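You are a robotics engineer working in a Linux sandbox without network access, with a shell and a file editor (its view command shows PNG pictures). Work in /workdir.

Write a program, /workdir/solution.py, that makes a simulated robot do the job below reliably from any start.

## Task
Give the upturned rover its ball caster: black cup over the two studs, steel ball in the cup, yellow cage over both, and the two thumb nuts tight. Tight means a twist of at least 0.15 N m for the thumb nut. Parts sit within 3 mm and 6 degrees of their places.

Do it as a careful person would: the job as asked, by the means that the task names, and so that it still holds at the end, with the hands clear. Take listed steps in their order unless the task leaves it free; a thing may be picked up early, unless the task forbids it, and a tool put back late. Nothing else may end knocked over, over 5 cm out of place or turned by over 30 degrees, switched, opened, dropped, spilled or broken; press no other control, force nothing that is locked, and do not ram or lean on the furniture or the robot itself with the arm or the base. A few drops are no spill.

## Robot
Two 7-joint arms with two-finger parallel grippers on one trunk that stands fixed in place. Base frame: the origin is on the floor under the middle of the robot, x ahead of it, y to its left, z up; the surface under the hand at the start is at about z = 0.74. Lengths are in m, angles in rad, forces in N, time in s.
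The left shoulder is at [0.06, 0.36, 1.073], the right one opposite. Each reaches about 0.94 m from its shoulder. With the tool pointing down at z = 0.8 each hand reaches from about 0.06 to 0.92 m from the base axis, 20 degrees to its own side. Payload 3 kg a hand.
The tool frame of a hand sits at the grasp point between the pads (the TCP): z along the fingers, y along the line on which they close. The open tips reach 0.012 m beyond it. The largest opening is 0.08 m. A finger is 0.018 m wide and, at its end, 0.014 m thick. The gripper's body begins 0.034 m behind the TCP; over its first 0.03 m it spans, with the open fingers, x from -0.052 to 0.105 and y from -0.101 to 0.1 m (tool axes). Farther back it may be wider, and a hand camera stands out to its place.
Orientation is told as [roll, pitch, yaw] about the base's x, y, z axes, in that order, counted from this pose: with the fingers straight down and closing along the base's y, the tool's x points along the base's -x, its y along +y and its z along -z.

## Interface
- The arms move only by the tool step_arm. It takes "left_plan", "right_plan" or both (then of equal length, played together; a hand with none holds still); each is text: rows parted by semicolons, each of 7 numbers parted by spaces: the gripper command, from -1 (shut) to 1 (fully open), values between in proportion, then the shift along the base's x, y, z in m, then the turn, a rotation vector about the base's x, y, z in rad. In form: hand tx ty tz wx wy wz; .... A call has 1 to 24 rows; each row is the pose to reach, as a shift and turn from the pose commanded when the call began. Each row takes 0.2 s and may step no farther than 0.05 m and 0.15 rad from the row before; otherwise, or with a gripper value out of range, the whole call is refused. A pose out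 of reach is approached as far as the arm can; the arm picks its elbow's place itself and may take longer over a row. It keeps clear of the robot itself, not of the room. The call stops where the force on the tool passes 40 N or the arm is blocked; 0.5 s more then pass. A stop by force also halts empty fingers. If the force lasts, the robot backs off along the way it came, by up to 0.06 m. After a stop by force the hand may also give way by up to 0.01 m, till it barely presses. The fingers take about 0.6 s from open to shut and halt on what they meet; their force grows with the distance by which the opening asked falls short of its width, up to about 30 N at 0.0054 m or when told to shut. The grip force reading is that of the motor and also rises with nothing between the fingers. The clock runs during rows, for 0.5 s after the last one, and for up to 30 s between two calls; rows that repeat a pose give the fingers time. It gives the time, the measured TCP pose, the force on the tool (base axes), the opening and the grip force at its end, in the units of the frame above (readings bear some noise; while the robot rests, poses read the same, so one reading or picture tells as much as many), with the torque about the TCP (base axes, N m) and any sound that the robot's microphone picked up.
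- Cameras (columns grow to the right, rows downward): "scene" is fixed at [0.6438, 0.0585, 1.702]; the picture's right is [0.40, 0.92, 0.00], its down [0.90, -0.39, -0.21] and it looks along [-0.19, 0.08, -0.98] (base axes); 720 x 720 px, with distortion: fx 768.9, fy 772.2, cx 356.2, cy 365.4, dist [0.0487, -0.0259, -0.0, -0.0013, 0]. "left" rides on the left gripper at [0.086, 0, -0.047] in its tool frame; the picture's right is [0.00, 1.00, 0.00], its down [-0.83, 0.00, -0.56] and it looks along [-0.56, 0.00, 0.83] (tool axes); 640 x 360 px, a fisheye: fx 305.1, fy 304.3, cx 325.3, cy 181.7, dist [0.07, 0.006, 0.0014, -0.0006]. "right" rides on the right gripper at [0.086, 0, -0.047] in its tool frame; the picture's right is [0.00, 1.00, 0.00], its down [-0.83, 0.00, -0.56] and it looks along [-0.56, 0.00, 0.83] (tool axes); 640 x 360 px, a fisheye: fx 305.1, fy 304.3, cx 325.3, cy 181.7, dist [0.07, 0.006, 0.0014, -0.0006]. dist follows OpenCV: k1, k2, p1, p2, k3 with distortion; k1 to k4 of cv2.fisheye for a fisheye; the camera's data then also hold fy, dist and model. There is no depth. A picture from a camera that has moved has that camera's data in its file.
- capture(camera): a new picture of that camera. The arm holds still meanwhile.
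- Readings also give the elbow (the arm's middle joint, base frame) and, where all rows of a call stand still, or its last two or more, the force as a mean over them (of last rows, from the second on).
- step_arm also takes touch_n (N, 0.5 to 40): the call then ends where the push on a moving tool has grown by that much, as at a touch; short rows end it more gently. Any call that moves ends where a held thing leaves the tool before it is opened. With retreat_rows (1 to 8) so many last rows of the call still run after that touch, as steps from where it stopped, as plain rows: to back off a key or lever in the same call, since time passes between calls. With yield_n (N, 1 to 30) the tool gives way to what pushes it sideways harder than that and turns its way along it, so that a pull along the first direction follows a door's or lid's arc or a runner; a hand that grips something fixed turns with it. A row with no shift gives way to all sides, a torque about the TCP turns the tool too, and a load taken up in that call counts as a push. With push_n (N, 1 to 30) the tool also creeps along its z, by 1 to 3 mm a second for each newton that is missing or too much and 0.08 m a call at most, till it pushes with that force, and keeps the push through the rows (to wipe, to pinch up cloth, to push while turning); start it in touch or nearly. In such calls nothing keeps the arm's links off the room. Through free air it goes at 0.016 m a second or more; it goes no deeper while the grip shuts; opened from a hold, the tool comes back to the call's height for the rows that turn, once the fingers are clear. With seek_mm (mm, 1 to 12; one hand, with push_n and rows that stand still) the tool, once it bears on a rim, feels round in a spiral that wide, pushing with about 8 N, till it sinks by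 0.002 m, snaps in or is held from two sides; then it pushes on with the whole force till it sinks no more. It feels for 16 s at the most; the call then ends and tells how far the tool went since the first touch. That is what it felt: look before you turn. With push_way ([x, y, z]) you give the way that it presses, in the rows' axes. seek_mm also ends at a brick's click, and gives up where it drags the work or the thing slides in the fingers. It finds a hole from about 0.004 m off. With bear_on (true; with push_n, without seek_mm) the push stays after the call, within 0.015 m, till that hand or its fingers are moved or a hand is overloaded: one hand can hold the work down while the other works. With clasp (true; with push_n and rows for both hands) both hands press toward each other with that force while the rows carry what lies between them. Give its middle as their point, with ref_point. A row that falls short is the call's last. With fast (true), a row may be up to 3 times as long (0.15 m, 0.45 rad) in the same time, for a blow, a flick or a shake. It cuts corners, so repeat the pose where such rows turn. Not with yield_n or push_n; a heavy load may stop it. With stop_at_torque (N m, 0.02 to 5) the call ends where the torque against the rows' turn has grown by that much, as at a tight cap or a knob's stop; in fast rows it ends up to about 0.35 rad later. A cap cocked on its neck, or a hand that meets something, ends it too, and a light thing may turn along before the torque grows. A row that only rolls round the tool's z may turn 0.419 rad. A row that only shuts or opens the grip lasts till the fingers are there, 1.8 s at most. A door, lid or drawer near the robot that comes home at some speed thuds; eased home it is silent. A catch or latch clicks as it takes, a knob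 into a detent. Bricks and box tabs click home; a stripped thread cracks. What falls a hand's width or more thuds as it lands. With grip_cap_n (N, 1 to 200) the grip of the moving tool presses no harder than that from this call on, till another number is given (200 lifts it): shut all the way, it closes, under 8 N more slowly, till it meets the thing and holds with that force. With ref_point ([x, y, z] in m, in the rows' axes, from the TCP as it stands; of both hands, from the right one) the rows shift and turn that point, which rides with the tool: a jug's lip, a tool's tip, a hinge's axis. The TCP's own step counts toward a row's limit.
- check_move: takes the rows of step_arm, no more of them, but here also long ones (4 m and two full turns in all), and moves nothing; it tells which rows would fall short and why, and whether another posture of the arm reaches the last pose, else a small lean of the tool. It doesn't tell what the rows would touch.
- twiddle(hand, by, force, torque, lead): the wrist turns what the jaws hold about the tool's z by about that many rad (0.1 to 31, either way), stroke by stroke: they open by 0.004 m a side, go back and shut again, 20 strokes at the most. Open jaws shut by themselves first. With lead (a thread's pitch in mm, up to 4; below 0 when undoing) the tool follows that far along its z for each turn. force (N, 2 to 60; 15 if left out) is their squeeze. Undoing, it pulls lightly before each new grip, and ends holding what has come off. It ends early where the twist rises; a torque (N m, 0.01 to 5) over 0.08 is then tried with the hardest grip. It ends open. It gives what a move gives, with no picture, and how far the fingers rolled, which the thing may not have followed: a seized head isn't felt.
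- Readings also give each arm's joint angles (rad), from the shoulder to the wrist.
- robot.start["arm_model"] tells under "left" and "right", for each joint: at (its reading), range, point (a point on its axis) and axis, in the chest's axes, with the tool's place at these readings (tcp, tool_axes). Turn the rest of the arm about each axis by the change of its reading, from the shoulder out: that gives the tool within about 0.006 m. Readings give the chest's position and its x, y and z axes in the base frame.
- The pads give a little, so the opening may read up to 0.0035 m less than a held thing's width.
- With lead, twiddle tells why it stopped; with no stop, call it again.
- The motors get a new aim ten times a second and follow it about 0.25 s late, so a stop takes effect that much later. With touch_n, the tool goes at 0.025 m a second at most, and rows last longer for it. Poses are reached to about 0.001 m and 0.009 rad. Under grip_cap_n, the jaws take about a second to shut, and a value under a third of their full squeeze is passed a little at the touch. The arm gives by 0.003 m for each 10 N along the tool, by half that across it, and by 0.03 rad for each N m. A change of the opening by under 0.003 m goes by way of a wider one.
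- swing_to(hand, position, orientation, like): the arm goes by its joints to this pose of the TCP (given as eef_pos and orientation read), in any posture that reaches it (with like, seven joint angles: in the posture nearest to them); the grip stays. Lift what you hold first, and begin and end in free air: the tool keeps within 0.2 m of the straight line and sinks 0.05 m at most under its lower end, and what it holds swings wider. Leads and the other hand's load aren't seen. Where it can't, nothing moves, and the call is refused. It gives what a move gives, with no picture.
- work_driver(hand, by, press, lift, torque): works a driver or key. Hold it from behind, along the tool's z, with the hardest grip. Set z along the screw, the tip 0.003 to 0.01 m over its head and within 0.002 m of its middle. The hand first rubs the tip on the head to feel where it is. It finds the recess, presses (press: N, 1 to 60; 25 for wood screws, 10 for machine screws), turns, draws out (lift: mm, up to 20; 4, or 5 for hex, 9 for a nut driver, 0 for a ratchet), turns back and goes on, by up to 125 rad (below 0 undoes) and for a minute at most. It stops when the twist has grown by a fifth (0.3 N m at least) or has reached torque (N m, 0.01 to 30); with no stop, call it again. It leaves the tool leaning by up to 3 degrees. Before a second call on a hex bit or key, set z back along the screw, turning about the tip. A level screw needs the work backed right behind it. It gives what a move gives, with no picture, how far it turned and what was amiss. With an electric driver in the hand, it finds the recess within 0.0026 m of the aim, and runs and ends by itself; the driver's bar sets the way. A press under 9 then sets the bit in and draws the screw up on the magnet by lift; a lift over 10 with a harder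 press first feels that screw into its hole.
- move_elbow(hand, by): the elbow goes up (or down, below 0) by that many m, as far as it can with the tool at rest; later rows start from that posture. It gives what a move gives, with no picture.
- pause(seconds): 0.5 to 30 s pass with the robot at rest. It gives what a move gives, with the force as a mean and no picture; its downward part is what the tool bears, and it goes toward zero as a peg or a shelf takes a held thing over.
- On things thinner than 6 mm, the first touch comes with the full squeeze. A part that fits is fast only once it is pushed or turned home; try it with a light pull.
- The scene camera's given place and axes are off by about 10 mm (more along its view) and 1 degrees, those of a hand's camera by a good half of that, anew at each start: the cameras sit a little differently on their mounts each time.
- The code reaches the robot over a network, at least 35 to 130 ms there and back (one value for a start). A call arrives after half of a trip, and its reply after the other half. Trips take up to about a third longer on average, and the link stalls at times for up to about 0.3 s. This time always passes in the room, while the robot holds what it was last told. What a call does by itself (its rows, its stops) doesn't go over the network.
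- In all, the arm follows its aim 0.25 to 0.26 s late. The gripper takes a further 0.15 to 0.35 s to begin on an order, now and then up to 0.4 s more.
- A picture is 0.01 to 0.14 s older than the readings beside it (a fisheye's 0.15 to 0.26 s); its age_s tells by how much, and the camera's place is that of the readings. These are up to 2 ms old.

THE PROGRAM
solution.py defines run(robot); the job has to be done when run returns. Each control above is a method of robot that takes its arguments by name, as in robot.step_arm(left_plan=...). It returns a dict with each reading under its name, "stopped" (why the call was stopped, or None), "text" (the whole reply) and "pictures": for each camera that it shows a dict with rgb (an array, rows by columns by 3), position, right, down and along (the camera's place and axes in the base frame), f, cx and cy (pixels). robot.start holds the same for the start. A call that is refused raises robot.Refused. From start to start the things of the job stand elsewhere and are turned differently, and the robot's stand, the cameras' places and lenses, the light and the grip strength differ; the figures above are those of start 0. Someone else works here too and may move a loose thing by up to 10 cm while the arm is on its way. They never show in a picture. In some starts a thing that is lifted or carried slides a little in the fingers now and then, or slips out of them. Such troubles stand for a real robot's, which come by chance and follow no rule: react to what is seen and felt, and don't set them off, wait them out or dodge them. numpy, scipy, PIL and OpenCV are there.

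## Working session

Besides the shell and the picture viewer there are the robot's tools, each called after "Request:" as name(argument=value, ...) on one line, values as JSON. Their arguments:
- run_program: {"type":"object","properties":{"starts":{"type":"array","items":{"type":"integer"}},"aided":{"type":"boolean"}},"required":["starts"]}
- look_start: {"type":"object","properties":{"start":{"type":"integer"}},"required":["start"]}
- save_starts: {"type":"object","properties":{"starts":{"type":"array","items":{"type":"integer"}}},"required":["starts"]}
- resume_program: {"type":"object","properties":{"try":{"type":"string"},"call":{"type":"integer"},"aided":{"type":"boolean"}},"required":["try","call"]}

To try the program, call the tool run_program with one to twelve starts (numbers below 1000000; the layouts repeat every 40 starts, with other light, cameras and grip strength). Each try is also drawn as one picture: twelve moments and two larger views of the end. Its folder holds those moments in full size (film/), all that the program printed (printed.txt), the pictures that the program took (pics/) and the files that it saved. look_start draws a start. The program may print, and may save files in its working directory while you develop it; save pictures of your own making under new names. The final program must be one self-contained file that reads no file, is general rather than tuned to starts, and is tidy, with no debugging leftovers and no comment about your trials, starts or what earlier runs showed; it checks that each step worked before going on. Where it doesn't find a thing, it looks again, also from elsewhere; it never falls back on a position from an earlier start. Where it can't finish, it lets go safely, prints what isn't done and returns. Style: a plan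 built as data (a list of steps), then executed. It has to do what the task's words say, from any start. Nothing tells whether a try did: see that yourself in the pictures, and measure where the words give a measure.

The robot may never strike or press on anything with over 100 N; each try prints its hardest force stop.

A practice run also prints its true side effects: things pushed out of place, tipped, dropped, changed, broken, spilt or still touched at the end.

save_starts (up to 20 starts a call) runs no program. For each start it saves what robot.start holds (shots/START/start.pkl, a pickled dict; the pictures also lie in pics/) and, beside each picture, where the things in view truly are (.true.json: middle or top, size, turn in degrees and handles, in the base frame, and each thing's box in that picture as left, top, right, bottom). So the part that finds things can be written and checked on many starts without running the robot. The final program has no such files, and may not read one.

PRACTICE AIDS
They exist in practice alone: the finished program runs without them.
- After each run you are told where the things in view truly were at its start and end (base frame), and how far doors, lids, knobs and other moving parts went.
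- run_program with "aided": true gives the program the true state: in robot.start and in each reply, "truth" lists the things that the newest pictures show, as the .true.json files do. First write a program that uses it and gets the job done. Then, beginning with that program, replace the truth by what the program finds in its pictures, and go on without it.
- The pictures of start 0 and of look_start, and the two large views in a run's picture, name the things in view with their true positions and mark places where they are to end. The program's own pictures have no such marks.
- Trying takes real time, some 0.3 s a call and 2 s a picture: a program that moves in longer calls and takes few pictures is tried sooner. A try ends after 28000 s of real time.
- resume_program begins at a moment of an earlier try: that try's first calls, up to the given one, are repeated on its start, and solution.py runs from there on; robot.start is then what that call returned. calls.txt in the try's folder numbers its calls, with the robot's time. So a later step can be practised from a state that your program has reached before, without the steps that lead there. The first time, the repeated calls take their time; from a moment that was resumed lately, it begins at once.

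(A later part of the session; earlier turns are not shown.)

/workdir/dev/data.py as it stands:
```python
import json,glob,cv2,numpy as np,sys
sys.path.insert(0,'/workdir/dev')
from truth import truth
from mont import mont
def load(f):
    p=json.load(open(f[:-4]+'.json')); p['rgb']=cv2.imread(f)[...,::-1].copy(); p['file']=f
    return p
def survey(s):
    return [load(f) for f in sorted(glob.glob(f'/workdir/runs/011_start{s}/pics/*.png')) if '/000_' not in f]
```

```bash
cd /workdir; cat dev/src/e_choose.py; cat dev/debug.py; cat dev/load.py
```

```text
# ---------------------------------------------------------------- choosing grasps and places

# The height of the grasp point over a part's underside, and the part's width there.
Hold = namedtuple("Hold", "height width")
HOLDS = {"cup": Hold(0.020, 2 * BOSS["cup"].radius), "cage": Hold(0.023, 2 * BOSS["cage"].radius),
         "ball": Hold(0.018, 2 * BALL_RADIUS), "nut": Hold(0.014, 2 * NUT_RADIUS)}
PLATES = ("cup", "cage")
FINGER_PLAY = 0.011
YAWS = np.arange(24) * np.pi / 12
LEANS = (0.0, 0.2, -0.2, 0.4, -0.32, 0.55)
PALM_POINTS = np.concatenate([solid_points(solid, 0.008) for solid in PALM])

# Costs count the millimetres by which a hand lacks its margin from other things.
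HAND_MARGIN = 0.006
RELAY_COST = 3.5

Grasp = namedtuple("Grasp", "cost hand pose direct")


def grasp_pose(part, yaw, lean):
    """The hand round the part, raised so that a leaning fingertip comes no lower."""
    pose = Pose.turned(part.position + (HOLDS[part.kind].height - 0.006) * UP, yaw, lean)
    rise = 0.0 if part.kind == "ball" else 0.009 * abs(np.sin(lean))
    return (pose @ Pose(0.006 * UP)).shifted(rise * UP)


class Surroundings:
    """What a hand has to keep clear of while it holds a part on the table."""

    def __init__(self, part, things, ground, span):
        self.kind, self.ground, self.span = part.kind, ground, span
        self.others = [thing for thing in things if thing is not part]
        fingers = finger_solids(HOLDS[part.kind].width + FINGER_PLAY)
        self.fingers = np.concatenate([solid_points(solid, 0.005) for solid in fingers])
        self.tips = [solid_points(solid._replace(half_x=0.012, half_y=0.011, top=solid.bottom),
                                  0.002) for solid in fingers[::2]]

    def crowding(self, pose):
        fingers, palm = pose.to_world(self.fingers), pose.to_world(PALM_POINTS)
        points = np.concatenate([fingers, palm])
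        gap = min([HAND_MARGIN] + [other.distance(points, with_space_below=True).min()
                                   for other in self.others
                                   if flat_distance(other.position, pose.origin) < 0.33])
        tips = max(self.ground.under(pose.to_world(tip)).mean() for tip in self.tips)
        palm_in_clutter = self.ground.under(palm - 0.003 * UP).sum()
        too_low = max(0.0, TABLE_Z + 0.025 - palm[:, 2].min())
        astray = max(0.0, self.span[0] - palm[:, 1].min(), palm[:, 1].max() - self.span[1])
        return (1000 * (HAND_MARGIN - gap) + 15 * tips + 1.2 * np.sqrt(palm_in_clutter)
                + 150 * too_low + 100 * astray)


def awkwardness(hand, pose):
    spare = hand.spare_reach(pose.origin, pose.axes[:, 2])
    return 80 * max(0.0, 0.025 - spare) + 0.15 * abs(wrap(pose.yaw - hand.outward(pose.origin)))


def best_grasp(part, hands, placers, surroundings, failed=(), leans=LEANS):
    """The cheapest way to pick the part up; it is direct if that hold can also fit the part."""
    grasps = []
    for lean in leans:
        for turn in YAWS:
            pose = grasp_pose(part, part.pose.yaw + turn, lean)
            able = [hand for hand in hands if hand.reaches(pose)]
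            if not able:
                continue
            cost = surroundings.crowding(pose) + 2.5 * abs(lean)
            if part.kind in PLATES:
                cost += 3.0 * min(abs(np.sin(turn)), 0.6)
            cost += sum(6.0 * max(0.0, 1 - np.linalg.norm(rotation_vector(pose.axes.T @ axes)))
                        for axes in failed)
            for hand in able:
                direct = hand in placers and (lean == 0.0 or part.kind == "ball")
                relays = 0 if direct else 1 if hand in placers else 1.1
                grasps.append(Grasp(cost + awkwardness(hand, pose) + RELAY_COST * relays,
                                    hand, pose, direct))
    return min(grasps, key=lambda grasp: grasp.cost, default=None)


def free_places(part, receiver, surroundings):
    """Some bare spots for the part that the receiving hand reaches, or nearly does."""
    ground = surroundings.ground
    points = ground.grid.points(TABLE_Z + BOARD_HEIGHT / 2)[::4, ::4].reshape(-1, 3)
    spine = np.linspace(-0.05, 0.05, 5) if part.kind in PLATES else np.zeros(1)
    gap = np.min([other.distance(points, with_space_below=True)
                  for other in surroundings.others if other.kind in ("rover", "cage")], axis=0)
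    cost = (400 * np.maximum(0.0, 0.02 - receiver.spare_reach(points + 0.015 * UP))
            + 40 * np.maximum(0.0, 0.08 - gap)
            + 60 * np.maximum(0.0, 0.06 - ground.grid.read(ground.inland, points))
            + 3 * np.linalg.norm(points - part.position, axis=1))
    places = []
    for yaw in YAWS[:12:2] if part.kind in PLATES else [0.0]:
        room = ground.grid.read(ground.room, points[:, None] + spine[:, None] * heading(yaw)).min(1)
        costs = np.where(room > 0.027, cost + 150 * np.maximum(0.0, 0.04 - room), np.inf)
        for _ in range(8 if part.kind in PLATES else 30):
            best = costs.argmin()
            if np.isfinite(costs[best]):
                places.append((costs[best], Pose.turned(points[best], yaw)))
                costs[np.linalg.norm(points - points[best], axis=1) < 0.025] = np.inf
    return sorted(places, key=lambda place: place[0])


def best_set_down(part, grasp, receiver, surroundings):
    """The pose in which the grasping hand should leave the part for an easy, upright hold."""
    grip = grasp.pose.inverse() @ part.pose
    best_cost, best_pose = np.inf, None
    for cost, place in free_places(part, receiver, surroundings):
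        if cost >= best_cost:
            break
        poses = [place @ Pose.turned(np.zeros(3), turn) @ grip.inverse()
                 for turn in (YAWS[::12] if part.kind in PLATES else YAWS)]
        options = [(surroundings.crowding(pose) + awkwardness(grasp.hand, pose), pose)
                   for pose in poses if grasp.hand.reaches(pose)]
        if options:
            giving, pose = min(options, key=lambda option: option[0])
            taking = best_grasp(Thing(part.kind, place), [receiver], [receiver], surroundings,
                                leans=[0.0])
            cost += giving + (taking.cost if taking else 2 * RELAY_COST)
            if cost < best_cost:
                best_cost, best_pose = cost, pose
    return best_pose


def best_rover_shift(rover, hands, things, ground, away_from=None):
    """A short slide over bare table that leaves both studs within reach, and a part in the clear."""
    footprint = rover.pose.to_world(np.concatenate(
        [solid_points(solid._replace(bottom=-DECK_HEIGHT, top=-DECK_HEIGHT), 0.008)
         for solid in (DECK, *WHEELS)]))
    corners = rover.pose.to_world(solid_points(DECK, 0.2))
    studs = rover.pose.to_world([(x, 0.0, STUD_HEIGHT) for x in (-STUD_X, 0.0, STUD_X)])
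    least_inland = min(0.0, ground.grid.read(ground.inland, corners).min())
    best_cost, best_shift = np.inf, None
    for shift in Grid.around(np.zeros(2), 0.14, 0.01).points(0.0).reshape(-1, 3):
        spare = np.max([hand.spare_reach(studs + shift) for hand in hands], axis=0).min()
        inland = ground.grid.read(ground.inland, corners + shift).min()
        if spare < LEAST_SPARE_REACH + 0.008 or inland < least_inland:
            continue
        swept = np.concatenate([footprint + shift / 2, footprint + shift])
        swept = swept[rover.distance(swept, with_space_below=True) > 0.005]
        gap = min([1.0] + [thing.distance(swept).min(initial=1.0) for thing in things])
        cost = (30 * np.linalg.norm(shift) + 150 * max(0.0, 0.025 - spare)
                + 0.2 * ground.under(swept + 0.002 * UP).sum() + 30 * max(0.0, 0.06 - gap))
        if away_from:
            cost += 150 * max(0.0, 0.10 - away_from.distance(footprint + shift).min())
        if gap > 0.008 and cost < best_cost:
            best_cost, best_shift = cost, shift
    return best_shift




# ======== dev wrapper
import sys as _sys, time as _time
np.set_printoptions(precision=4, suppress=True, linewidth=200)
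_NAME={'rover':'upturned rover','cup':'caster cup','cage':'caster cage','nut':'thumb nut','ball':'steel ball'}
class _Spy:
    def __init__(s, robot):
        s._r=robot; s.start=robot.start; s.Refused=robot.Refused; s.n=0; s.t=0; s.truth=robot.start.get('truth') or []; s.log=open('calls_log.txt','w'); s.seen={}
    def __getattr__(s,k):
        f=getattr(s._r,k)
        def g(**kw):
            s.n+=1; r=f(**kw); s.t=r.get('t',s.t)
            if r.get('truth'): s.truth=r['truth']
            h='left' if 'left_plan' in kw else 'right' if 'right_plan' in kw else None
            extra=[l for l in r['text'].split('\n') if l and not l.startswith(('left_','right_','chest','t:')) and 'joints allow' not in l] if k!='capture' else ''
            o={a:b for a,b in kw.items() if not a.endswith('plan')}
            line=f"#{s.n} t={s.t} {k} {o} "
            if h: line+=f"{h} rows={kw[h+'_plan'].count(';')+1} p={r[h+'_eef_pos']} o={r[h+'_orientation']} F={r[h+'_force']} T={r[h+'_wrist_torque']} w={r[h+'_grip_width']} "
            s.log.write(line+str(extra)+'\n'); s.log.flush()
            if extra and not (r.get('stopped') and 'touch' in str(r['stopped']) and len(extra)==1): print('    ',f'#{s.n} t={s.t}',str(extra)[:260])
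            if k=='capture':
                for p in r['pictures'].values(): p['tag']=f"{int(s.t):03d}{kw['camera'][0]}"
            return r
        return g
_spy=None; _fits=[]
_fit=fit
def fit(thing,views,spread,others=(),**kw):
    before=views[0].mount.error.copy()
    r=_fit(thing,views,spread,others,**kw)
    who=_sys._getframe(1).f_code.co_name; who2=_sys._getframe(2).f_code.co_name
    T=[t for t in _spy.truth if t['name']==_NAME[thing.kind] and 'foot_top_z' in t]; e=''
    if T:
        def err(t):
            p=Pose.turned(t['centre'],np.radians(t.get('yaw',0)))
            o=at_height(p.to_world([0,-.056,0]),.79) if thing.kind=='rover' else at_height(p.origin,t['foot_top_z'][0])
            return (r.pose.origin-o)*1000
        e=' err '+str(np.round(min(map(err,T),key=np.linalg.norm),1))
    print(f"      fit {who2}/{who} {thing.kind} {[v.lens.get('tag') for v in views]} sup {r.support:.2f} at {r.pose.origin} yaw {r.pose.yaw:.3f} sl {r.pose.slant:.3f} moved {np.round(1000*(r.pose.origin-thing.position),1)}{e}"+(f" mount {views[0].mount.error}" if 'apparent' in kw else ''))
    _fits.append(dict(who=who,who2=who2,kind=thing.kind,pose=(thing.pose.origin,thing.pose.axes),out=(r.pose.origin,r.pose.axes),sup=r.support,spread=spread,kw={k:v for k,v in kw.items() if k!='apparent'},
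        others=[(o.kind,o.pose.origin,o.pose.axes) for o in others],truth=T,
        views=[(v.lens.get('tag'),np.array(v.lens['position']),v.mount.error.copy(),np.packbits(v.usable)) for v in views]))
    return r
_bg=best_grasp
def best_grasp(part,hands,placers,surroundings,*a,**kw):
    g=_bg(part,hands,placers,surroundings,*a,**kw)
    if g and len(hands)==2: print(f"    grasp #{_spy.n} {part.kind} {g.hand.name} cost {g.cost:.1f} crowd {surroundings.crowding(g.pose):.1f} yaw {g.pose.yaw:.2f} lean {-np.arcsin(g.pose.axes[2,0]):.2f} direct {g.direct}")
    return g
_sd=best_set_down
def best_set_down(*a):
    p=_sd(*a); print('    set down at',p and p.origin); return p
_rs=best_rover_shift
def best_rover_shift(*a):
    p=_rs(*a); print('    rover shift',p); return p
_co=carry_out
def carry_out(bench,step):
    print(f'== #{_spy.n} t={_spy.t}'); return _co(bench,step)
_run=run
def run(robot):
    global _spy
    import pickle,gzip
    _spy=_Spy(robot)
    try: _run(_spy)
    finally:
        pickle.dump(_fits,gzip.open('fits.pkl.gz','wb')); print('end',_spy.n,_spy.t); print('.\n'*12)
import sys,glob
sys.path.insert(0,'/workdir/dev')
from data import *
import pickle,time
for f in sorted(glob.glob('/workdir/dev/src/*.py')): exec(compile(open(f).read(),f,'exec'))
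np.set_printoptions(precision=4,suppress=True,linewidth=200)
def draw(view,things,others=(),scale=2,reach=2):
    im=cv2.resize(view.rgb[...,::-1].astype(np.uint8),None,fx=scale,fy=scale,interpolation=cv2.INTER_CUBIC)
    im[cv2.resize(view.usable,None,fx=scale,fy=scale,interpolation=cv2.INTER_NEAREST)==0]//=2
    for t in things:
        eye=view.pose.origin; m=outlines_of(t.kind,t.pose.to_local(eye)); X=t.pose.to_world(m.points)
        u=view.project(X); ok=view.shows(u)&in_sight(X,eye,[t,*others])
        e=find_edges(t,view,others,reach)
        for q in u[ok]: cv2.circle(im,tuple(np.rint((q+.5)*scale-.5).astype(int).tolist()),1,(0,0,255),-1)
        for q in e.pixels: im[int(round((q[1]+.5)*scale-.5)),int(round((q[0]+.5)*scale-.5))]=(0,255,0)
    return im
```

```bash
cd /workdir; cat dev/src/f_job.py
```

```text
# ---------------------------------------------------------------- keeping track of things

SEARCH_AREA = np.array([0.38, -0.45]), np.array([1.05, 0.55])
SEARCH_POINTS = [(0.62, 0.05), (0.62, 0.30), (0.62, -0.22), (0.82, 0.22), (0.80, -0.10)]
PARTS = {"cup": 1, "ball": 1, "cage": 1, "nut": 2}
CLOSE_LOOK, WIDE_LOOK = 0.25, 0.36
MOVED_AT_MOST, SURVEY_ERROR = 0.14, 0.045

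# The turn, the height and the leans allowed for each of the pictures that calibrate a camera.
CALIBRATION_LOOKS = [(0.0, 0.27, (0.4, 0.2, 0.0)), (1.0, 0.20, (0.3, 0.0)),
                     (-0.1, 0.15, (0.0,)), (-1.1, 0.20, (0.3, 0.0))]

# Where each part belongs in the rover's frame; a nut, until it is turned, rests on its thread.
Place = namedtuple("Place", "kind origin")
BALL_SEAT, NUT_START, NUT_SEAT = 0.0197, 0.0175, 2 * PLATE_THICKNESS
PLACES = {"cup": Place("cup", (0.0, 0.0, 0.0)),
          "ball": Place("ball", (0.0, 0.0, BALL_SEAT)),
          "cage": Place("cage", (0.0, 0.0, PLATE_THICKNESS)),
          "first nut": Place("nut", (-STUD_X, 0.0, NUT_START)),
          "second nut": Place("nut", (STUD_X, 0.0, NUT_START))}


def middle(thing):
    return thing.pose.to_world([0.0, DECK.y if thing.kind == "rover" else 0.0, 0.0])


class Bench:
    """The hands, and what they have seen of the rover and the parts."""

    def __init__(self, robot):
        self.robot = robot
        self.hands = [Hand(robot, "left"), Hand(robot, "right")]
        self.rover = None
        self.loose = []
        self.fitted = []
        self.span = None
        self.rover_shift = np.zeros(3)

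    def place_pose(self, name):
        return self.rover.pose @ Pose(PLACES[name].origin)

    def things(self, but=None):
        fitted = [Thing(PLACES[name].kind, self.place_pose(name)) for name in self.fitted]
        return [thing for thing in (self.rover, *self.loose, *fitted) if thing and thing is not but]

    def nearest_hand(self, point):
        return max(self.hands, key=lambda hand: hand.spare_reach(point))

    def hands_for(self, name):
        point = self.place_pose(name).origin + HOLDS[PLACES[name].kind].height * UP
        return [hand for hand in self.hands if hand.spare_reach(point) > LEAST_SPARE_REACH + 0.002]

    def make_way_for(self, hand):
        for other in self.hands:
            if other is not hand:
                other.park()

    def take_up(self, hand):
        """Make this hand the working one."""
        self.make_way_for(hand)
        if not hand.mount.calibrated:
            self.calibrate(hand)

    def calibrate(self, hand):
        """Learn how the hand's camera sits from several views of the rover or of a plate."""
        target = max([self.rover] + [part for part in self.loose if part.kind in PLATES],
                     key=lambda thing: hand.spare_reach(middle(thing))
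                     + (0.12 if thing is self.rover else 0.0))
        others, height = self.things(but=target), target.position[2]
        views, apparent = [], []
        for turn, distance, leans in CALIBRATION_LOOKS:
            hand.travel(hand.vantage(middle(target), distance, turn, leans))
            view = hand.look()
            pose = recognise(target, view, MOVED_AT_MOST, others, FREE)
            if pose:
                if flat_distance(pose.origin, target.position) > 0.03:
                    views, apparent = [], []
                target.pose = Pose.turned(at_height(pose.origin, height), pose.yaw)
                views.append(view)
                apparent.append(pose)
        if len(views) < 3:
            self.survey()
            raise Setback(f"the {hand.name} camera has too few views of the {target.kind}")
        result = fit(target, views, LEVEL if target is self.rover else UPRIGHT, others,
                     apparent=apparent)
        if result.support < LEAST_SUPPORT[target.kind]:
            hand.mount.error = np.zeros(6)
            raise Setback(f"the {hand.name} camera's views of the {target.kind} disagree")
        target.pose, hand.mount.calibrated = result.pose, True

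    def overviews(self):
        """The table from the scene camera, then from the hands at several places."""
        self.make_way_for(None)
        yield View(self.robot.capture(camera="scene")["pictures"]["scene"], Mount())
        for x, y in SEARCH_POINTS:
            point = np.array([x, y, TABLE_Z])
            hand = self.nearest_hand(point)
            self.make_way_for(hand)
            hand.travel(hand.vantage(point, WIDE_LOOK))
            yield hand.look()

    def survey(self):
        """Find roughly where the rover and the loose parts are."""
        for view in self.overviews():
            found = sightings("rover", view, *SEARCH_AREA)
            if found and found[0].score > 0.8:
                break
        else:
            raise Setback("the rover is nowhere to be seen")
        self.rover = Thing("rover", found[0].pose)
        fitted = [PLACES[name].kind for name in self.fitted]
        self.loose = []
        for kind, count in PARTS.items():
            found = unclaimed(sightings(kind, view, *SEARCH_AREA), kind, self.things())
            self.loose += [Thing(kind, seen.pose) for seen in found[:count - fitted.count(kind)]]
        if not self.fitted:
            across = [thing.position[1] for thing in self.things()]
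            self.span = min(across) - 0.2, max(across) + 0.125

    def examine(self, thing, hand):
        """Measure a thing from close by; the view, or None if the thing is not there."""
        self.take_up(hand)
        for _ in range(3):
            hand.travel(hand.vantage(middle(thing), CLOSE_LOOK))
            view = hand.look()
            spread = LEVEL if thing.kind == "rover" else UPRIGHT
            pose = recognise(thing, view, MOVED_AT_MOST, self.things(but=thing), spread)
            if pose is None:
                return None
            moved, thing.pose = flat_distance(pose.origin, thing.position), pose
            if moved < SURVEY_ERROR:
                return view
        return None

    def locate_rover(self, hand=None):
        for _ in range(2):
            if self.examine(self.rover, hand or self.nearest_hand(middle(self.rover))):
                return
            self.survey()
        raise Setback("the rover does not show from close by")

    def locate_part(self, kind, near, placers):
        """A loose part of this kind, measured from close by, and the view of it."""
        def examined(part):
            able = [hand for hand in placers if hand.spare_reach(part.position) > -0.02]
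            return self.examine(part, self.nearest_hand(part.position) if len(able) != 1 else able[0])

        for part in sorted((part for part in self.loose if part.kind == kind),
                           key=lambda part: flat_distance(part.position, near)):
            view = examined(part)
            if view:
                return part, view
            self.loose = [other for other in self.loose if other is not part]
        for overview in self.overviews():
            for sighting in unclaimed(sightings(kind, overview, *SEARCH_AREA), kind, self.things())[:2]:
                part = Thing(kind, sighting.pose)
                view = examined(part)
                if view:
                    self.loose.append(part)
                    return part, view
        raise Setback(f"no {kind} is to be seen")

    def rover_is_in_place(self, view, spread=LEVEL):
        """Trim the rover's pose by a view of it, if the view agrees with that pose."""
        result = fit(self.rover, [view], spread, self.things(but=self.rover))
        agrees = (result.support >= LEAST_SUPPORT["rover"]
                  and flat_distance(result.pose.origin, self.rover.position) < 0.008)
        if agrees:
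            self.rover.pose = result.pose
        return agrees

    def ground(self, view, centre, measured=None):
        """Map the table in a view; parts that are not where they should show are forgotten."""
        for part in [part for part in self.loose if part is not measured]:
            around = part.position + 0.04 * heading(YAWS[::3])
            if flat_distance(part.position, centre) < 0.3 and view.shows(view.project(around)).all():
                part.pose = recognise(part, view, SURVEY_ERROR, self.things(but=part))
                if part.pose is None:
                    self.loose.remove(part)
        return Ground(view, centre, self.things())

    def wide_ground(self, hand, centre):
        hand.travel(hand.vantage(at_height(centre, TABLE_Z), WIDE_LOOK))
        return self.ground(hand.look(), centre)


# ---------------------------------------------------------------- picking and setting down

RELEASE_PLAY = 0.008
WIDTH_TOLERANCE = 0.004
LAST_LOOK = 0.035


def holds(hand, width):
    return abs(hand.width - width) < WIDTH_TOLERANCE


def release(hand):
    """Open just enough to let go, and rise clear."""
    hand.set_opening(min(FULL_OPENING, hand.width + RELEASE_PLAY))
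    hand.held = None
    hand.rise()


def pick(bench, part, grasp, first_view):
    hand, pose = grasp.hand, grasp.pose
    bench.take_up(hand)
    hand.rise()
    hand.opening = HOLDS[part.kind].width + FINGER_PLAY
    hand.move(Pose(at_height(pose.origin, max(TRAVEL_Z, pose.origin[2] + 0.06)), pose.axes))
    if hand.feel(pose.shifted(LAST_LOOK * UP)):
        raise Blocked(f"the hand touched something on its way down to the {part.kind}", pose)

    others = bench.things(but=part)
    result = fit(part, [first_view, hand.look()], UPRIGHT, others, reaches=(12, 8, 5, 3, 2, 2))
    if (result.support < LEAST_SUPPORT[part.kind]
            or np.linalg.norm(result.pose.origin - part.position) > 0.008):
        raise Setback(f"the {part.kind} is not where it was")
    pose = result.pose @ part.pose.inverse() @ pose
    part.pose = result.pose if part.kind in PLATES else Pose.turned(result.pose.origin, pose.yaw)

    hand.move(pose.shifted(LAST_LOOK * UP))
    if hand.feel(pose):
        if hand.pose.origin[2] > pose.origin[2] + 0.003:
            raise Blocked(f"the hand touched something beside the {part.kind}", pose)
        hand.move(hand.aim.shifted(0.002 * UP))
    hand.set_opening(SHUT)
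    if not holds(hand, HOLDS[part.kind].width):
        raise Setback(f"the fingers shut to {1000 * hand.width:.0f} mm on the {part.kind}")
    bench.loose.remove(part)
    hand.held, hand.picked_at = part, hand.pose
    hand.grip = hand.pose.inverse() @ part.pose
    hand.grip = hand.grip.shifted([0.0, -hand.grip.origin[1], 0.0])
    hand.rise()


def set_down(bench, hand, pose):
    """Lower the held part till the table bears it."""
    part = hand.held
    hand.travel(Pose(at_height(pose.origin, TRAVEL_Z), pose.axes))
    touched = hand.feel(pose.shifted(-0.008 * UP), force=3.0)
    if not holds(hand, HOLDS[part.kind].width):
        raise Setback(f"the {part.kind} slipped out")
    if not touched or hand.pose.origin[2] > pose.origin[2] + 0.012:
        raise Setback(f"the {part.kind} does not come to rest on the table")
    rest = hand.pose @ hand.grip
    part.pose = Pose.turned(rest.origin, rest.yaw)
    bench.loose.append(part)
    release(hand)


def fetch(bench, name):
    """Get the part for this place into a hand that can fit it, by way of the table if need be."""
    kind, failed, made_room = PLACES[name].kind, [], False
    for _ in range(7):
        placers = bench.hands_for(name)
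        if not placers:
            raise Setback(f"neither hand reaches the place of the {name}")
        part, view = bench.locate_part(kind, bench.place_pose(name).origin, placers)
        if (flat_distance(part.position, middle(bench.rover)) < 0.25
                and not bench.rover_is_in_place(view)):
            bench.locate_rover()
        surroundings = Surroundings(part, bench.things(), bench.ground(view, part.position, part),
                                    bench.span)
        grasp = best_grasp(part, bench.hands, placers, surroundings, failed)
        if grasp is None:
            raise Setback(f"the {kind} lies out of reach")
        palm = grasp.pose.to_world(PALM_POINTS)
        if not made_room and bench.rover.distance(palm, with_space_below=True).min() < 0.001:
            made_room = True
            slide_rover_clear(bench, part)
            continue
        if not grasp.direct:
            receiver = grasp.hand if grasp.hand in placers else placers[0]
            rest = plan_relay(bench, part, grasp, receiver)
        try:
            pick(bench, part, grasp, view)
        except Blocked as blocked:
            print(f"  {blocked}; choosing another grasp")
            failed.append(blocked.pose.axes)
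            grasp.hand.rise()
            continue
        if grasp.direct:
            return grasp.hand
        set_down(bench, grasp.hand, rest)
        failed = []
    raise Setback(f"no hand gets a good hold of the {kind}")


def plan_relay(bench, part, grasp, receiver):
    """Look for a spot where the receiving hand can take the part up again."""
    hand = grasp.hand
    bench.take_up(hand)
    toward = heading(receiver.outward(part.position))
    lack = max(0.0, 0.08 - receiver.spare_reach(part.position))
    centre = part.position - lack * toward
    surroundings = Surroundings(part, bench.things(), bench.wide_ground(hand, centre), bench.span)
    if part not in bench.loose:
        raise Setback(f"the {part.kind} is not where it was")
    rest = best_set_down(part, grasp, receiver, surroundings)
    if rest is None:
        raise Setback(f"there is no free spot to hand the {part.kind} on")
    return rest


# ---------------------------------------------------------------- sliding the rover

def slide_rover(bench, shift):
    """Take the rover by a motor and slide it over the table."""
    options = []
    for hand in bench.hands:
        for motor in MOTORS:
            for turn in (0.0, np.pi):
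                hold = Pose.turned([motor.x, motor.y, MOTOR_HEIGHT - 0.003], turn)
                ends = [(bench.rover.pose @ hold).shifted(part * shift) for part in (0, 1)]
                if all(hand.reaches(end) for end in ends):
                    options.append((sum(awkwardness(hand, end) for end in ends), hand, hold))
    if not options:
        raise Setback("neither hand reaches the rover's motors")
    _, hand, hold = min(options, key=lambda option: option[0])
    bench.locate_rover(hand)
    pose = bench.rover.pose @ hold
    hand.opening = 2 * MOTOR_HALF_Y + FINGER_PLAY
    hand.move(Pose(at_height(pose.origin, TRAVEL_Z), pose.axes))
    if hand.feel(pose):
        raise Setback("the hand touched something on its way down to the motor")
    hand.set_opening(SHUT)
    if not holds(hand, 2 * MOTOR_HALF_Y):
        raise Setback("the fingers missed the rover's motor")
    start = hand.pose.origin
    hand.feel(hand.aim.shifted(shift), force=15.0)
    travelled = at_height(hand.pose.origin - start, 0.0)
    bench.rover_shift += travelled
    bench.rover.pose = bench.rover.pose.shifted(travelled)
    release(hand)
    bench.locate_rover(hand)


def slide_rover_clear(bench, part=None):
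    """Slide the rover to where both studs are within reach, and away from the part if given."""
    hand = bench.nearest_hand(middle(bench.rover))
    bench.take_up(hand)
    ground = bench.wide_ground(hand, middle(bench.rover))
    shift = best_rover_shift(bench.rover, bench.hands, bench.loose, ground, part)
    if shift is None:
        raise Setback("there is no room to slide the rover")
    if np.linalg.norm(shift) > 0.005:
        slide_rover(bench, shift)


def draw_rover_near(bench):
    for _ in range(3):
        if all(bench.hands_for(name) for name in PLACES):
            return
        slide_rover_clear(bench)
    raise Setback("the rover's studs stay out of reach")


def put_rover_back(bench):
    for _ in range(3):
        if np.linalg.norm(bench.rover_shift) < 0.012:
            return
        slide_rover(bench, -0.9 * bench.rover_shift)
    raise Setback("the rover does not slide back")


# ---------------------------------------------------------------- fitting the parts

IN_HAND = {"cup": np.array([0.002, 0.002, 0.002, 0.03, 0.02, 0.02]),
           "cage": np.array([0.002, 0.002, 0.002, 0.03, 0.02, 0.02]),
           "nut": np.array([0.0005, 0.0002, 0.0005, HELD_STILL, 0.01, HELD_STILL]),
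           "ball": np.array([0.0005, 0.0002, 0.0005, HELD_STILL, HELD_STILL, HELD_STILL])}
SEATED = 0.0018
STROKE = 0.8


def fitting_turn(bench, hand, name):
    """The turn of the held part on the rover that suits the wrist and gives the best view."""
    kind = PLACES[name].kind
    turns = YAWS[::12] if kind != "ball" else YAWS[::6]
    side = -np.sign(PLACES[name].origin[0])
    best_view = bench.rover.pose.axes[:, 0] * side if kind == "nut" else bench.rover.pose.axes[:, 1]
    options = []
    for turn in turns:
        pose = bench.place_pose(name) @ Pose.turned(np.zeros(3), turn) @ hand.grip.inverse()
        if hand.reaches(pose, STROKE if kind == "nut" else 0.0):
            options.append((awkwardness(hand, pose) - pose.axes[:, 0] @ best_view, turn))
    if not options:
        raise Setback(f"the {hand.name} hand does not reach the place of the {name}")
    return min(options)[1]


def measure_grip(hand, view):
    """Find how the part sits in the fingers now."""
    kind = hand.held.kind
    if not holds(hand, HOLDS[kind].width):
        raise Setback(f"the {kind} slipped out")
    held = Thing(kind, hand.pose @ hand.grip)
    result = fit(held, [view], IN_HAND[kind], reaches=(12, 8, 5, 3, 2, 2))
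    if result.support >= LEAST_SUPPORT[kind]:
        hand.grip = hand.pose.inverse() @ result.pose


def line_up(bench, hand, name):
    """Hover over the place, measure part and rover together, and give the hand's goal."""
    def goal():
        return bench.place_pose(name) @ Pose.turned(np.zeros(3), turn) @ hand.grip.inverse()

    for _ in range(4):
        turn = fitting_turn(bench, hand, name)
        hover = Pose(at_height(goal().origin, TRAVEL_Z), goal().axes)
        hand.travel(hover)
        view = hand.look()
        measure_grip(hand, view)
        if not bench.rover_is_in_place(view.without(hand.pose @ hand.grip, SOLIDS[hand.held.kind])):
            if not bench.examine(bench.rover, hand):
                raise Setback("the rover is not where it was")
        elif not hand.misses(Pose(at_height(goal().origin, TRAVEL_Z), goal().axes), 0.006, 0.05):
            return goal()
    raise Setback(f"the {name} does not line up with the rover")


def seat(bench, hand, name):
    """Lower the held part onto its place, feeling for the studs if it stands on them."""
    kind, origin = PLACES[name]
    for _ in range(3):
        goal = line_up(bench, hand, name)
        clear = 0.005 + (0.0 if kind == "ball" else STUD_HEIGHT - origin[2])
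        if not hand.feel(goal.shifted(clear * UP)):
            hand.home_in(goal.shifted(clear * UP))
            touched = hand.feel(goal.shifted(-0.004 * UP))
            if touched and kind != "ball" and hand.pose.origin[2] > goal.origin[2] + SEATED:
                hand.play([(SHUT, hand.aim)] * 2, push_n=8, seek_mm=3)
                hand.aim = hand.pose
            if touched and abs(hand.pose.origin[2] - goal.origin[2]) < SEATED:
                return
        print(f"  the {name} stopped {1000 * (hand.pose.origin[2] - goal.origin[2]):.1f} mm "
              "from its seat; lining it up again")
        hand.rise()
    raise Setback(f"the {name} does not go down to its seat")


def check_fitted(bench, hand, name):
    """Look down on the rover and see that the part is in its place."""
    kind = PLACES[name].kind
    view = hand.look()
    others = bench.things()
    bench.fitted.append(name)
    if not bench.rover_is_in_place(view):
        bench.locate_rover(hand)
        view = hand.look()
    place = bench.place_pose(name)
    spread = FREE if kind in PLATES else LEVEL * [1, 1, 1, 1, 1, HELD_STILL]
    result = fit(Thing(kind, place), [view], spread, others, reaches=(5, 3, 2, 2))
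    gap = np.linalg.norm(result.pose.origin - place.origin)
    if result.support < LEAST_SUPPORT[kind] or gap > 0.0025 or result.pose.slant > 0.06:
        bench.fitted.remove(name)
        raise Setback(f"the {name} does not show in its place")


def install(bench, name):
    draw_rover_near(bench)
    hand = fetch(bench, name)
    if hand.held.kind == "ball":
        centre = hand.grip.to_world(BALL_RADIUS * UP)
        hand.grip = Pose(centre - BALL_RADIUS * UP)
    seat(bench, hand, name)
    release(hand)
    check_fitted(bench, hand, name)


# ---------------------------------------------------------------- tightening the nuts

NUT_OPENING = 0.032
NUT_GRASP = NUT_SEAT + 0.0145
MOST_STROKES = 34
WANTED_TWIST, LEAST_TWIST = 0.25, 0.19


def rolled(pose, angle):
    return pose @ Pose.turned(np.zeros(3), angle)


def twist(hand):
    return hand.reading("wrist_torque")[2]


def regrip(hand, pose):
    """Open, roll back to the pose and shut on the nut again."""
    back = hand.path(pose, ROW_SHIFT, ROW_ROLL)
    stopped = hand.play([(NUT_OPENING, hand.aim), *[(NUT_OPENING, way) for way in back],
                         (NUT_OPENING, pose), (SHUT, pose)])
    if stopped or not holds(hand, 2 * NUT_RADIUS):
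        raise Setback(f"the fingers do not find the nut ({stopped or 'nothing in them'})")


def run_down(hand, centre):
    """Turn the nut stroke by stroke until it resists."""
    for _ in range(MOST_STROKES):
        regrip(hand, rolled(centre, STROKE))
        stopped = hand.follow(rolled(centre, -STROKE), row_turn=ROW_ROLL, stop_at_torque=0.15)
        if stopped or twist(hand) > 0.12:
            return
    raise Setback("the nut turns without getting tight")


def snug_up(hand, centre):
    """Turn on in small steps and give the twist that the nut then holds against."""
    regrip(hand, rolled(centre, STROKE - 0.1))
    twists = []
    for angle in np.arange(STROKE - 0.18, -STROKE, -0.08):
        hand.play([(SHUT, rolled(centre, angle))])
        twists.append(twist(hand))
        held = float(np.median(twists[-3:])) if len(twists) >= 3 else 0.0
        if held >= WANTED_TWIST:
            break
    return held


def nut_gap(bench, hand, name, centre):
    """Feel with shut fingers how far the nut stands above the cage."""
    top = bench.rover.position[2] + NUT_SEAT + NUT_HEIGHT + 0.012
    hand.set_opening(NUT_OPENING)
    hand.move(centre)
    hand.move(Pose(at_height(centre.origin, top + 0.012), centre.axes))
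    hand.set_opening(0.008)
    if not hand.feel(Pose(at_height(centre.origin, top - 0.004), centre.axes), force=3.0):
        raise Setback(f"the {name} is not on its stud")
    return hand.pose.origin[2] - top


def tighten(bench, name):
    draw_rover_near(bench)
    hand = min(bench.hands_for(name), key=lambda hand: hand.aim.origin[2])
    bench.take_up(hand)
    hand.grip, hand.opening = Pose([0.0, 0.0, NUT_START - NUT_GRASP]), NUT_OPENING

    def centre():
        return rolled(bench.place_pose(name), fitting_turn(bench, hand, name)) @ hand.grip.inverse()

    for _ in range(2):
        hand.rise()
        hand.move(Pose(at_height(centre().origin, TRAVEL_Z), centre().axes))
        if bench.rover_is_in_place(hand.look()):
            break
        bench.locate_rover(hand)
    else:
        raise Setback("the rover is not where it was")
    pose = centre()
    if hand.feel(pose):
        raise Setback(f"the hand touched something on its way down to the {name}")
    hand.home_in(pose)
    pose = hand.aim
    for _ in range(3):
        run_down(hand, pose)
        held = snug_up(hand, pose)
        if held >= LEAST_TWIST:
            break
    gap = nut_gap(bench, hand, name, pose)
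    hand.rise()
    print(f"  the {name} holds against {held:.2f} N m, {1000 * gap:.1f} mm above the cage")
    if held < LEAST_TWIST or gap > 0.002:
        raise Setback(f"the {name} is not tight")


# ---------------------------------------------------------------- the job

Step = namedtuple("Step", "what action arguments")
ATTEMPTS = 5


def find_things(bench):
    bench.survey()
    bench.locate_rover()


def clear_hands(bench):
    bench.make_way_for(None)


def make_plan():
    return [
        Step("find the rover and the parts", find_things, ()),
        Step("put the cup over the studs", install, ("cup",)),
        Step("put the ball in the cup", install, ("ball",)),
        Step("put the cage over both", install, ("cage",)),
        Step("put the first nut on its stud", install, ("first nut",)),
        Step("tighten the first nut", tighten, ("first nut",)),
        Step("put the second nut on its stud", install, ("second nut",)),
        Step("tighten the second nut", tighten, ("second nut",)),
        Step("leave the rover where it stood", put_rover_back, ()),
        Step("take the hands away", clear_hands, ()),
    ]


def let_go(bench):
    """Empty both hands without dropping anything, and raise them."""
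    for hand in bench.hands:
        hand.settle()
        hand.aim = hand.pose
        part = hand.held
        if part and holds(hand, HOLDS[part.kind].width):
            set_down(bench, hand, hand.picked_at)
        elif part:
            part.pose = Pose(at_height(hand.pose.origin, TABLE_Z))
            bench.loose.append(part)
            hand.held = None
        if hand.opening == SHUT:
            release(hand)
        hand.rise()


def carry_out(bench, step):
    """Try a step till it has worked; tell whether it has."""
    print(step.what)
    for attempt in range(ATTEMPTS):
        try:
            if attempt:
                let_go(bench)
            step.action(bench, *step.arguments)
            return True
        except (Setback, bench.robot.Refused) as setback:
            print(f"  {setback}")
    return False


def run(robot):
    bench = Bench(robot)
    plan = make_plan()
    while plan and carry_out(bench, plan[0]):
        plan.pop(0)
    if plan:
        for step in (Step("let go", let_go, ()), *make_plan()[-2:]):
            if carry_out(bench, step) and step in plan:
                plan.remove(step)
        print("Not done: " + "; ".join(step.what for step in plan))
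    else:
        print("The caster is fitted and both nuts are tight.")
```

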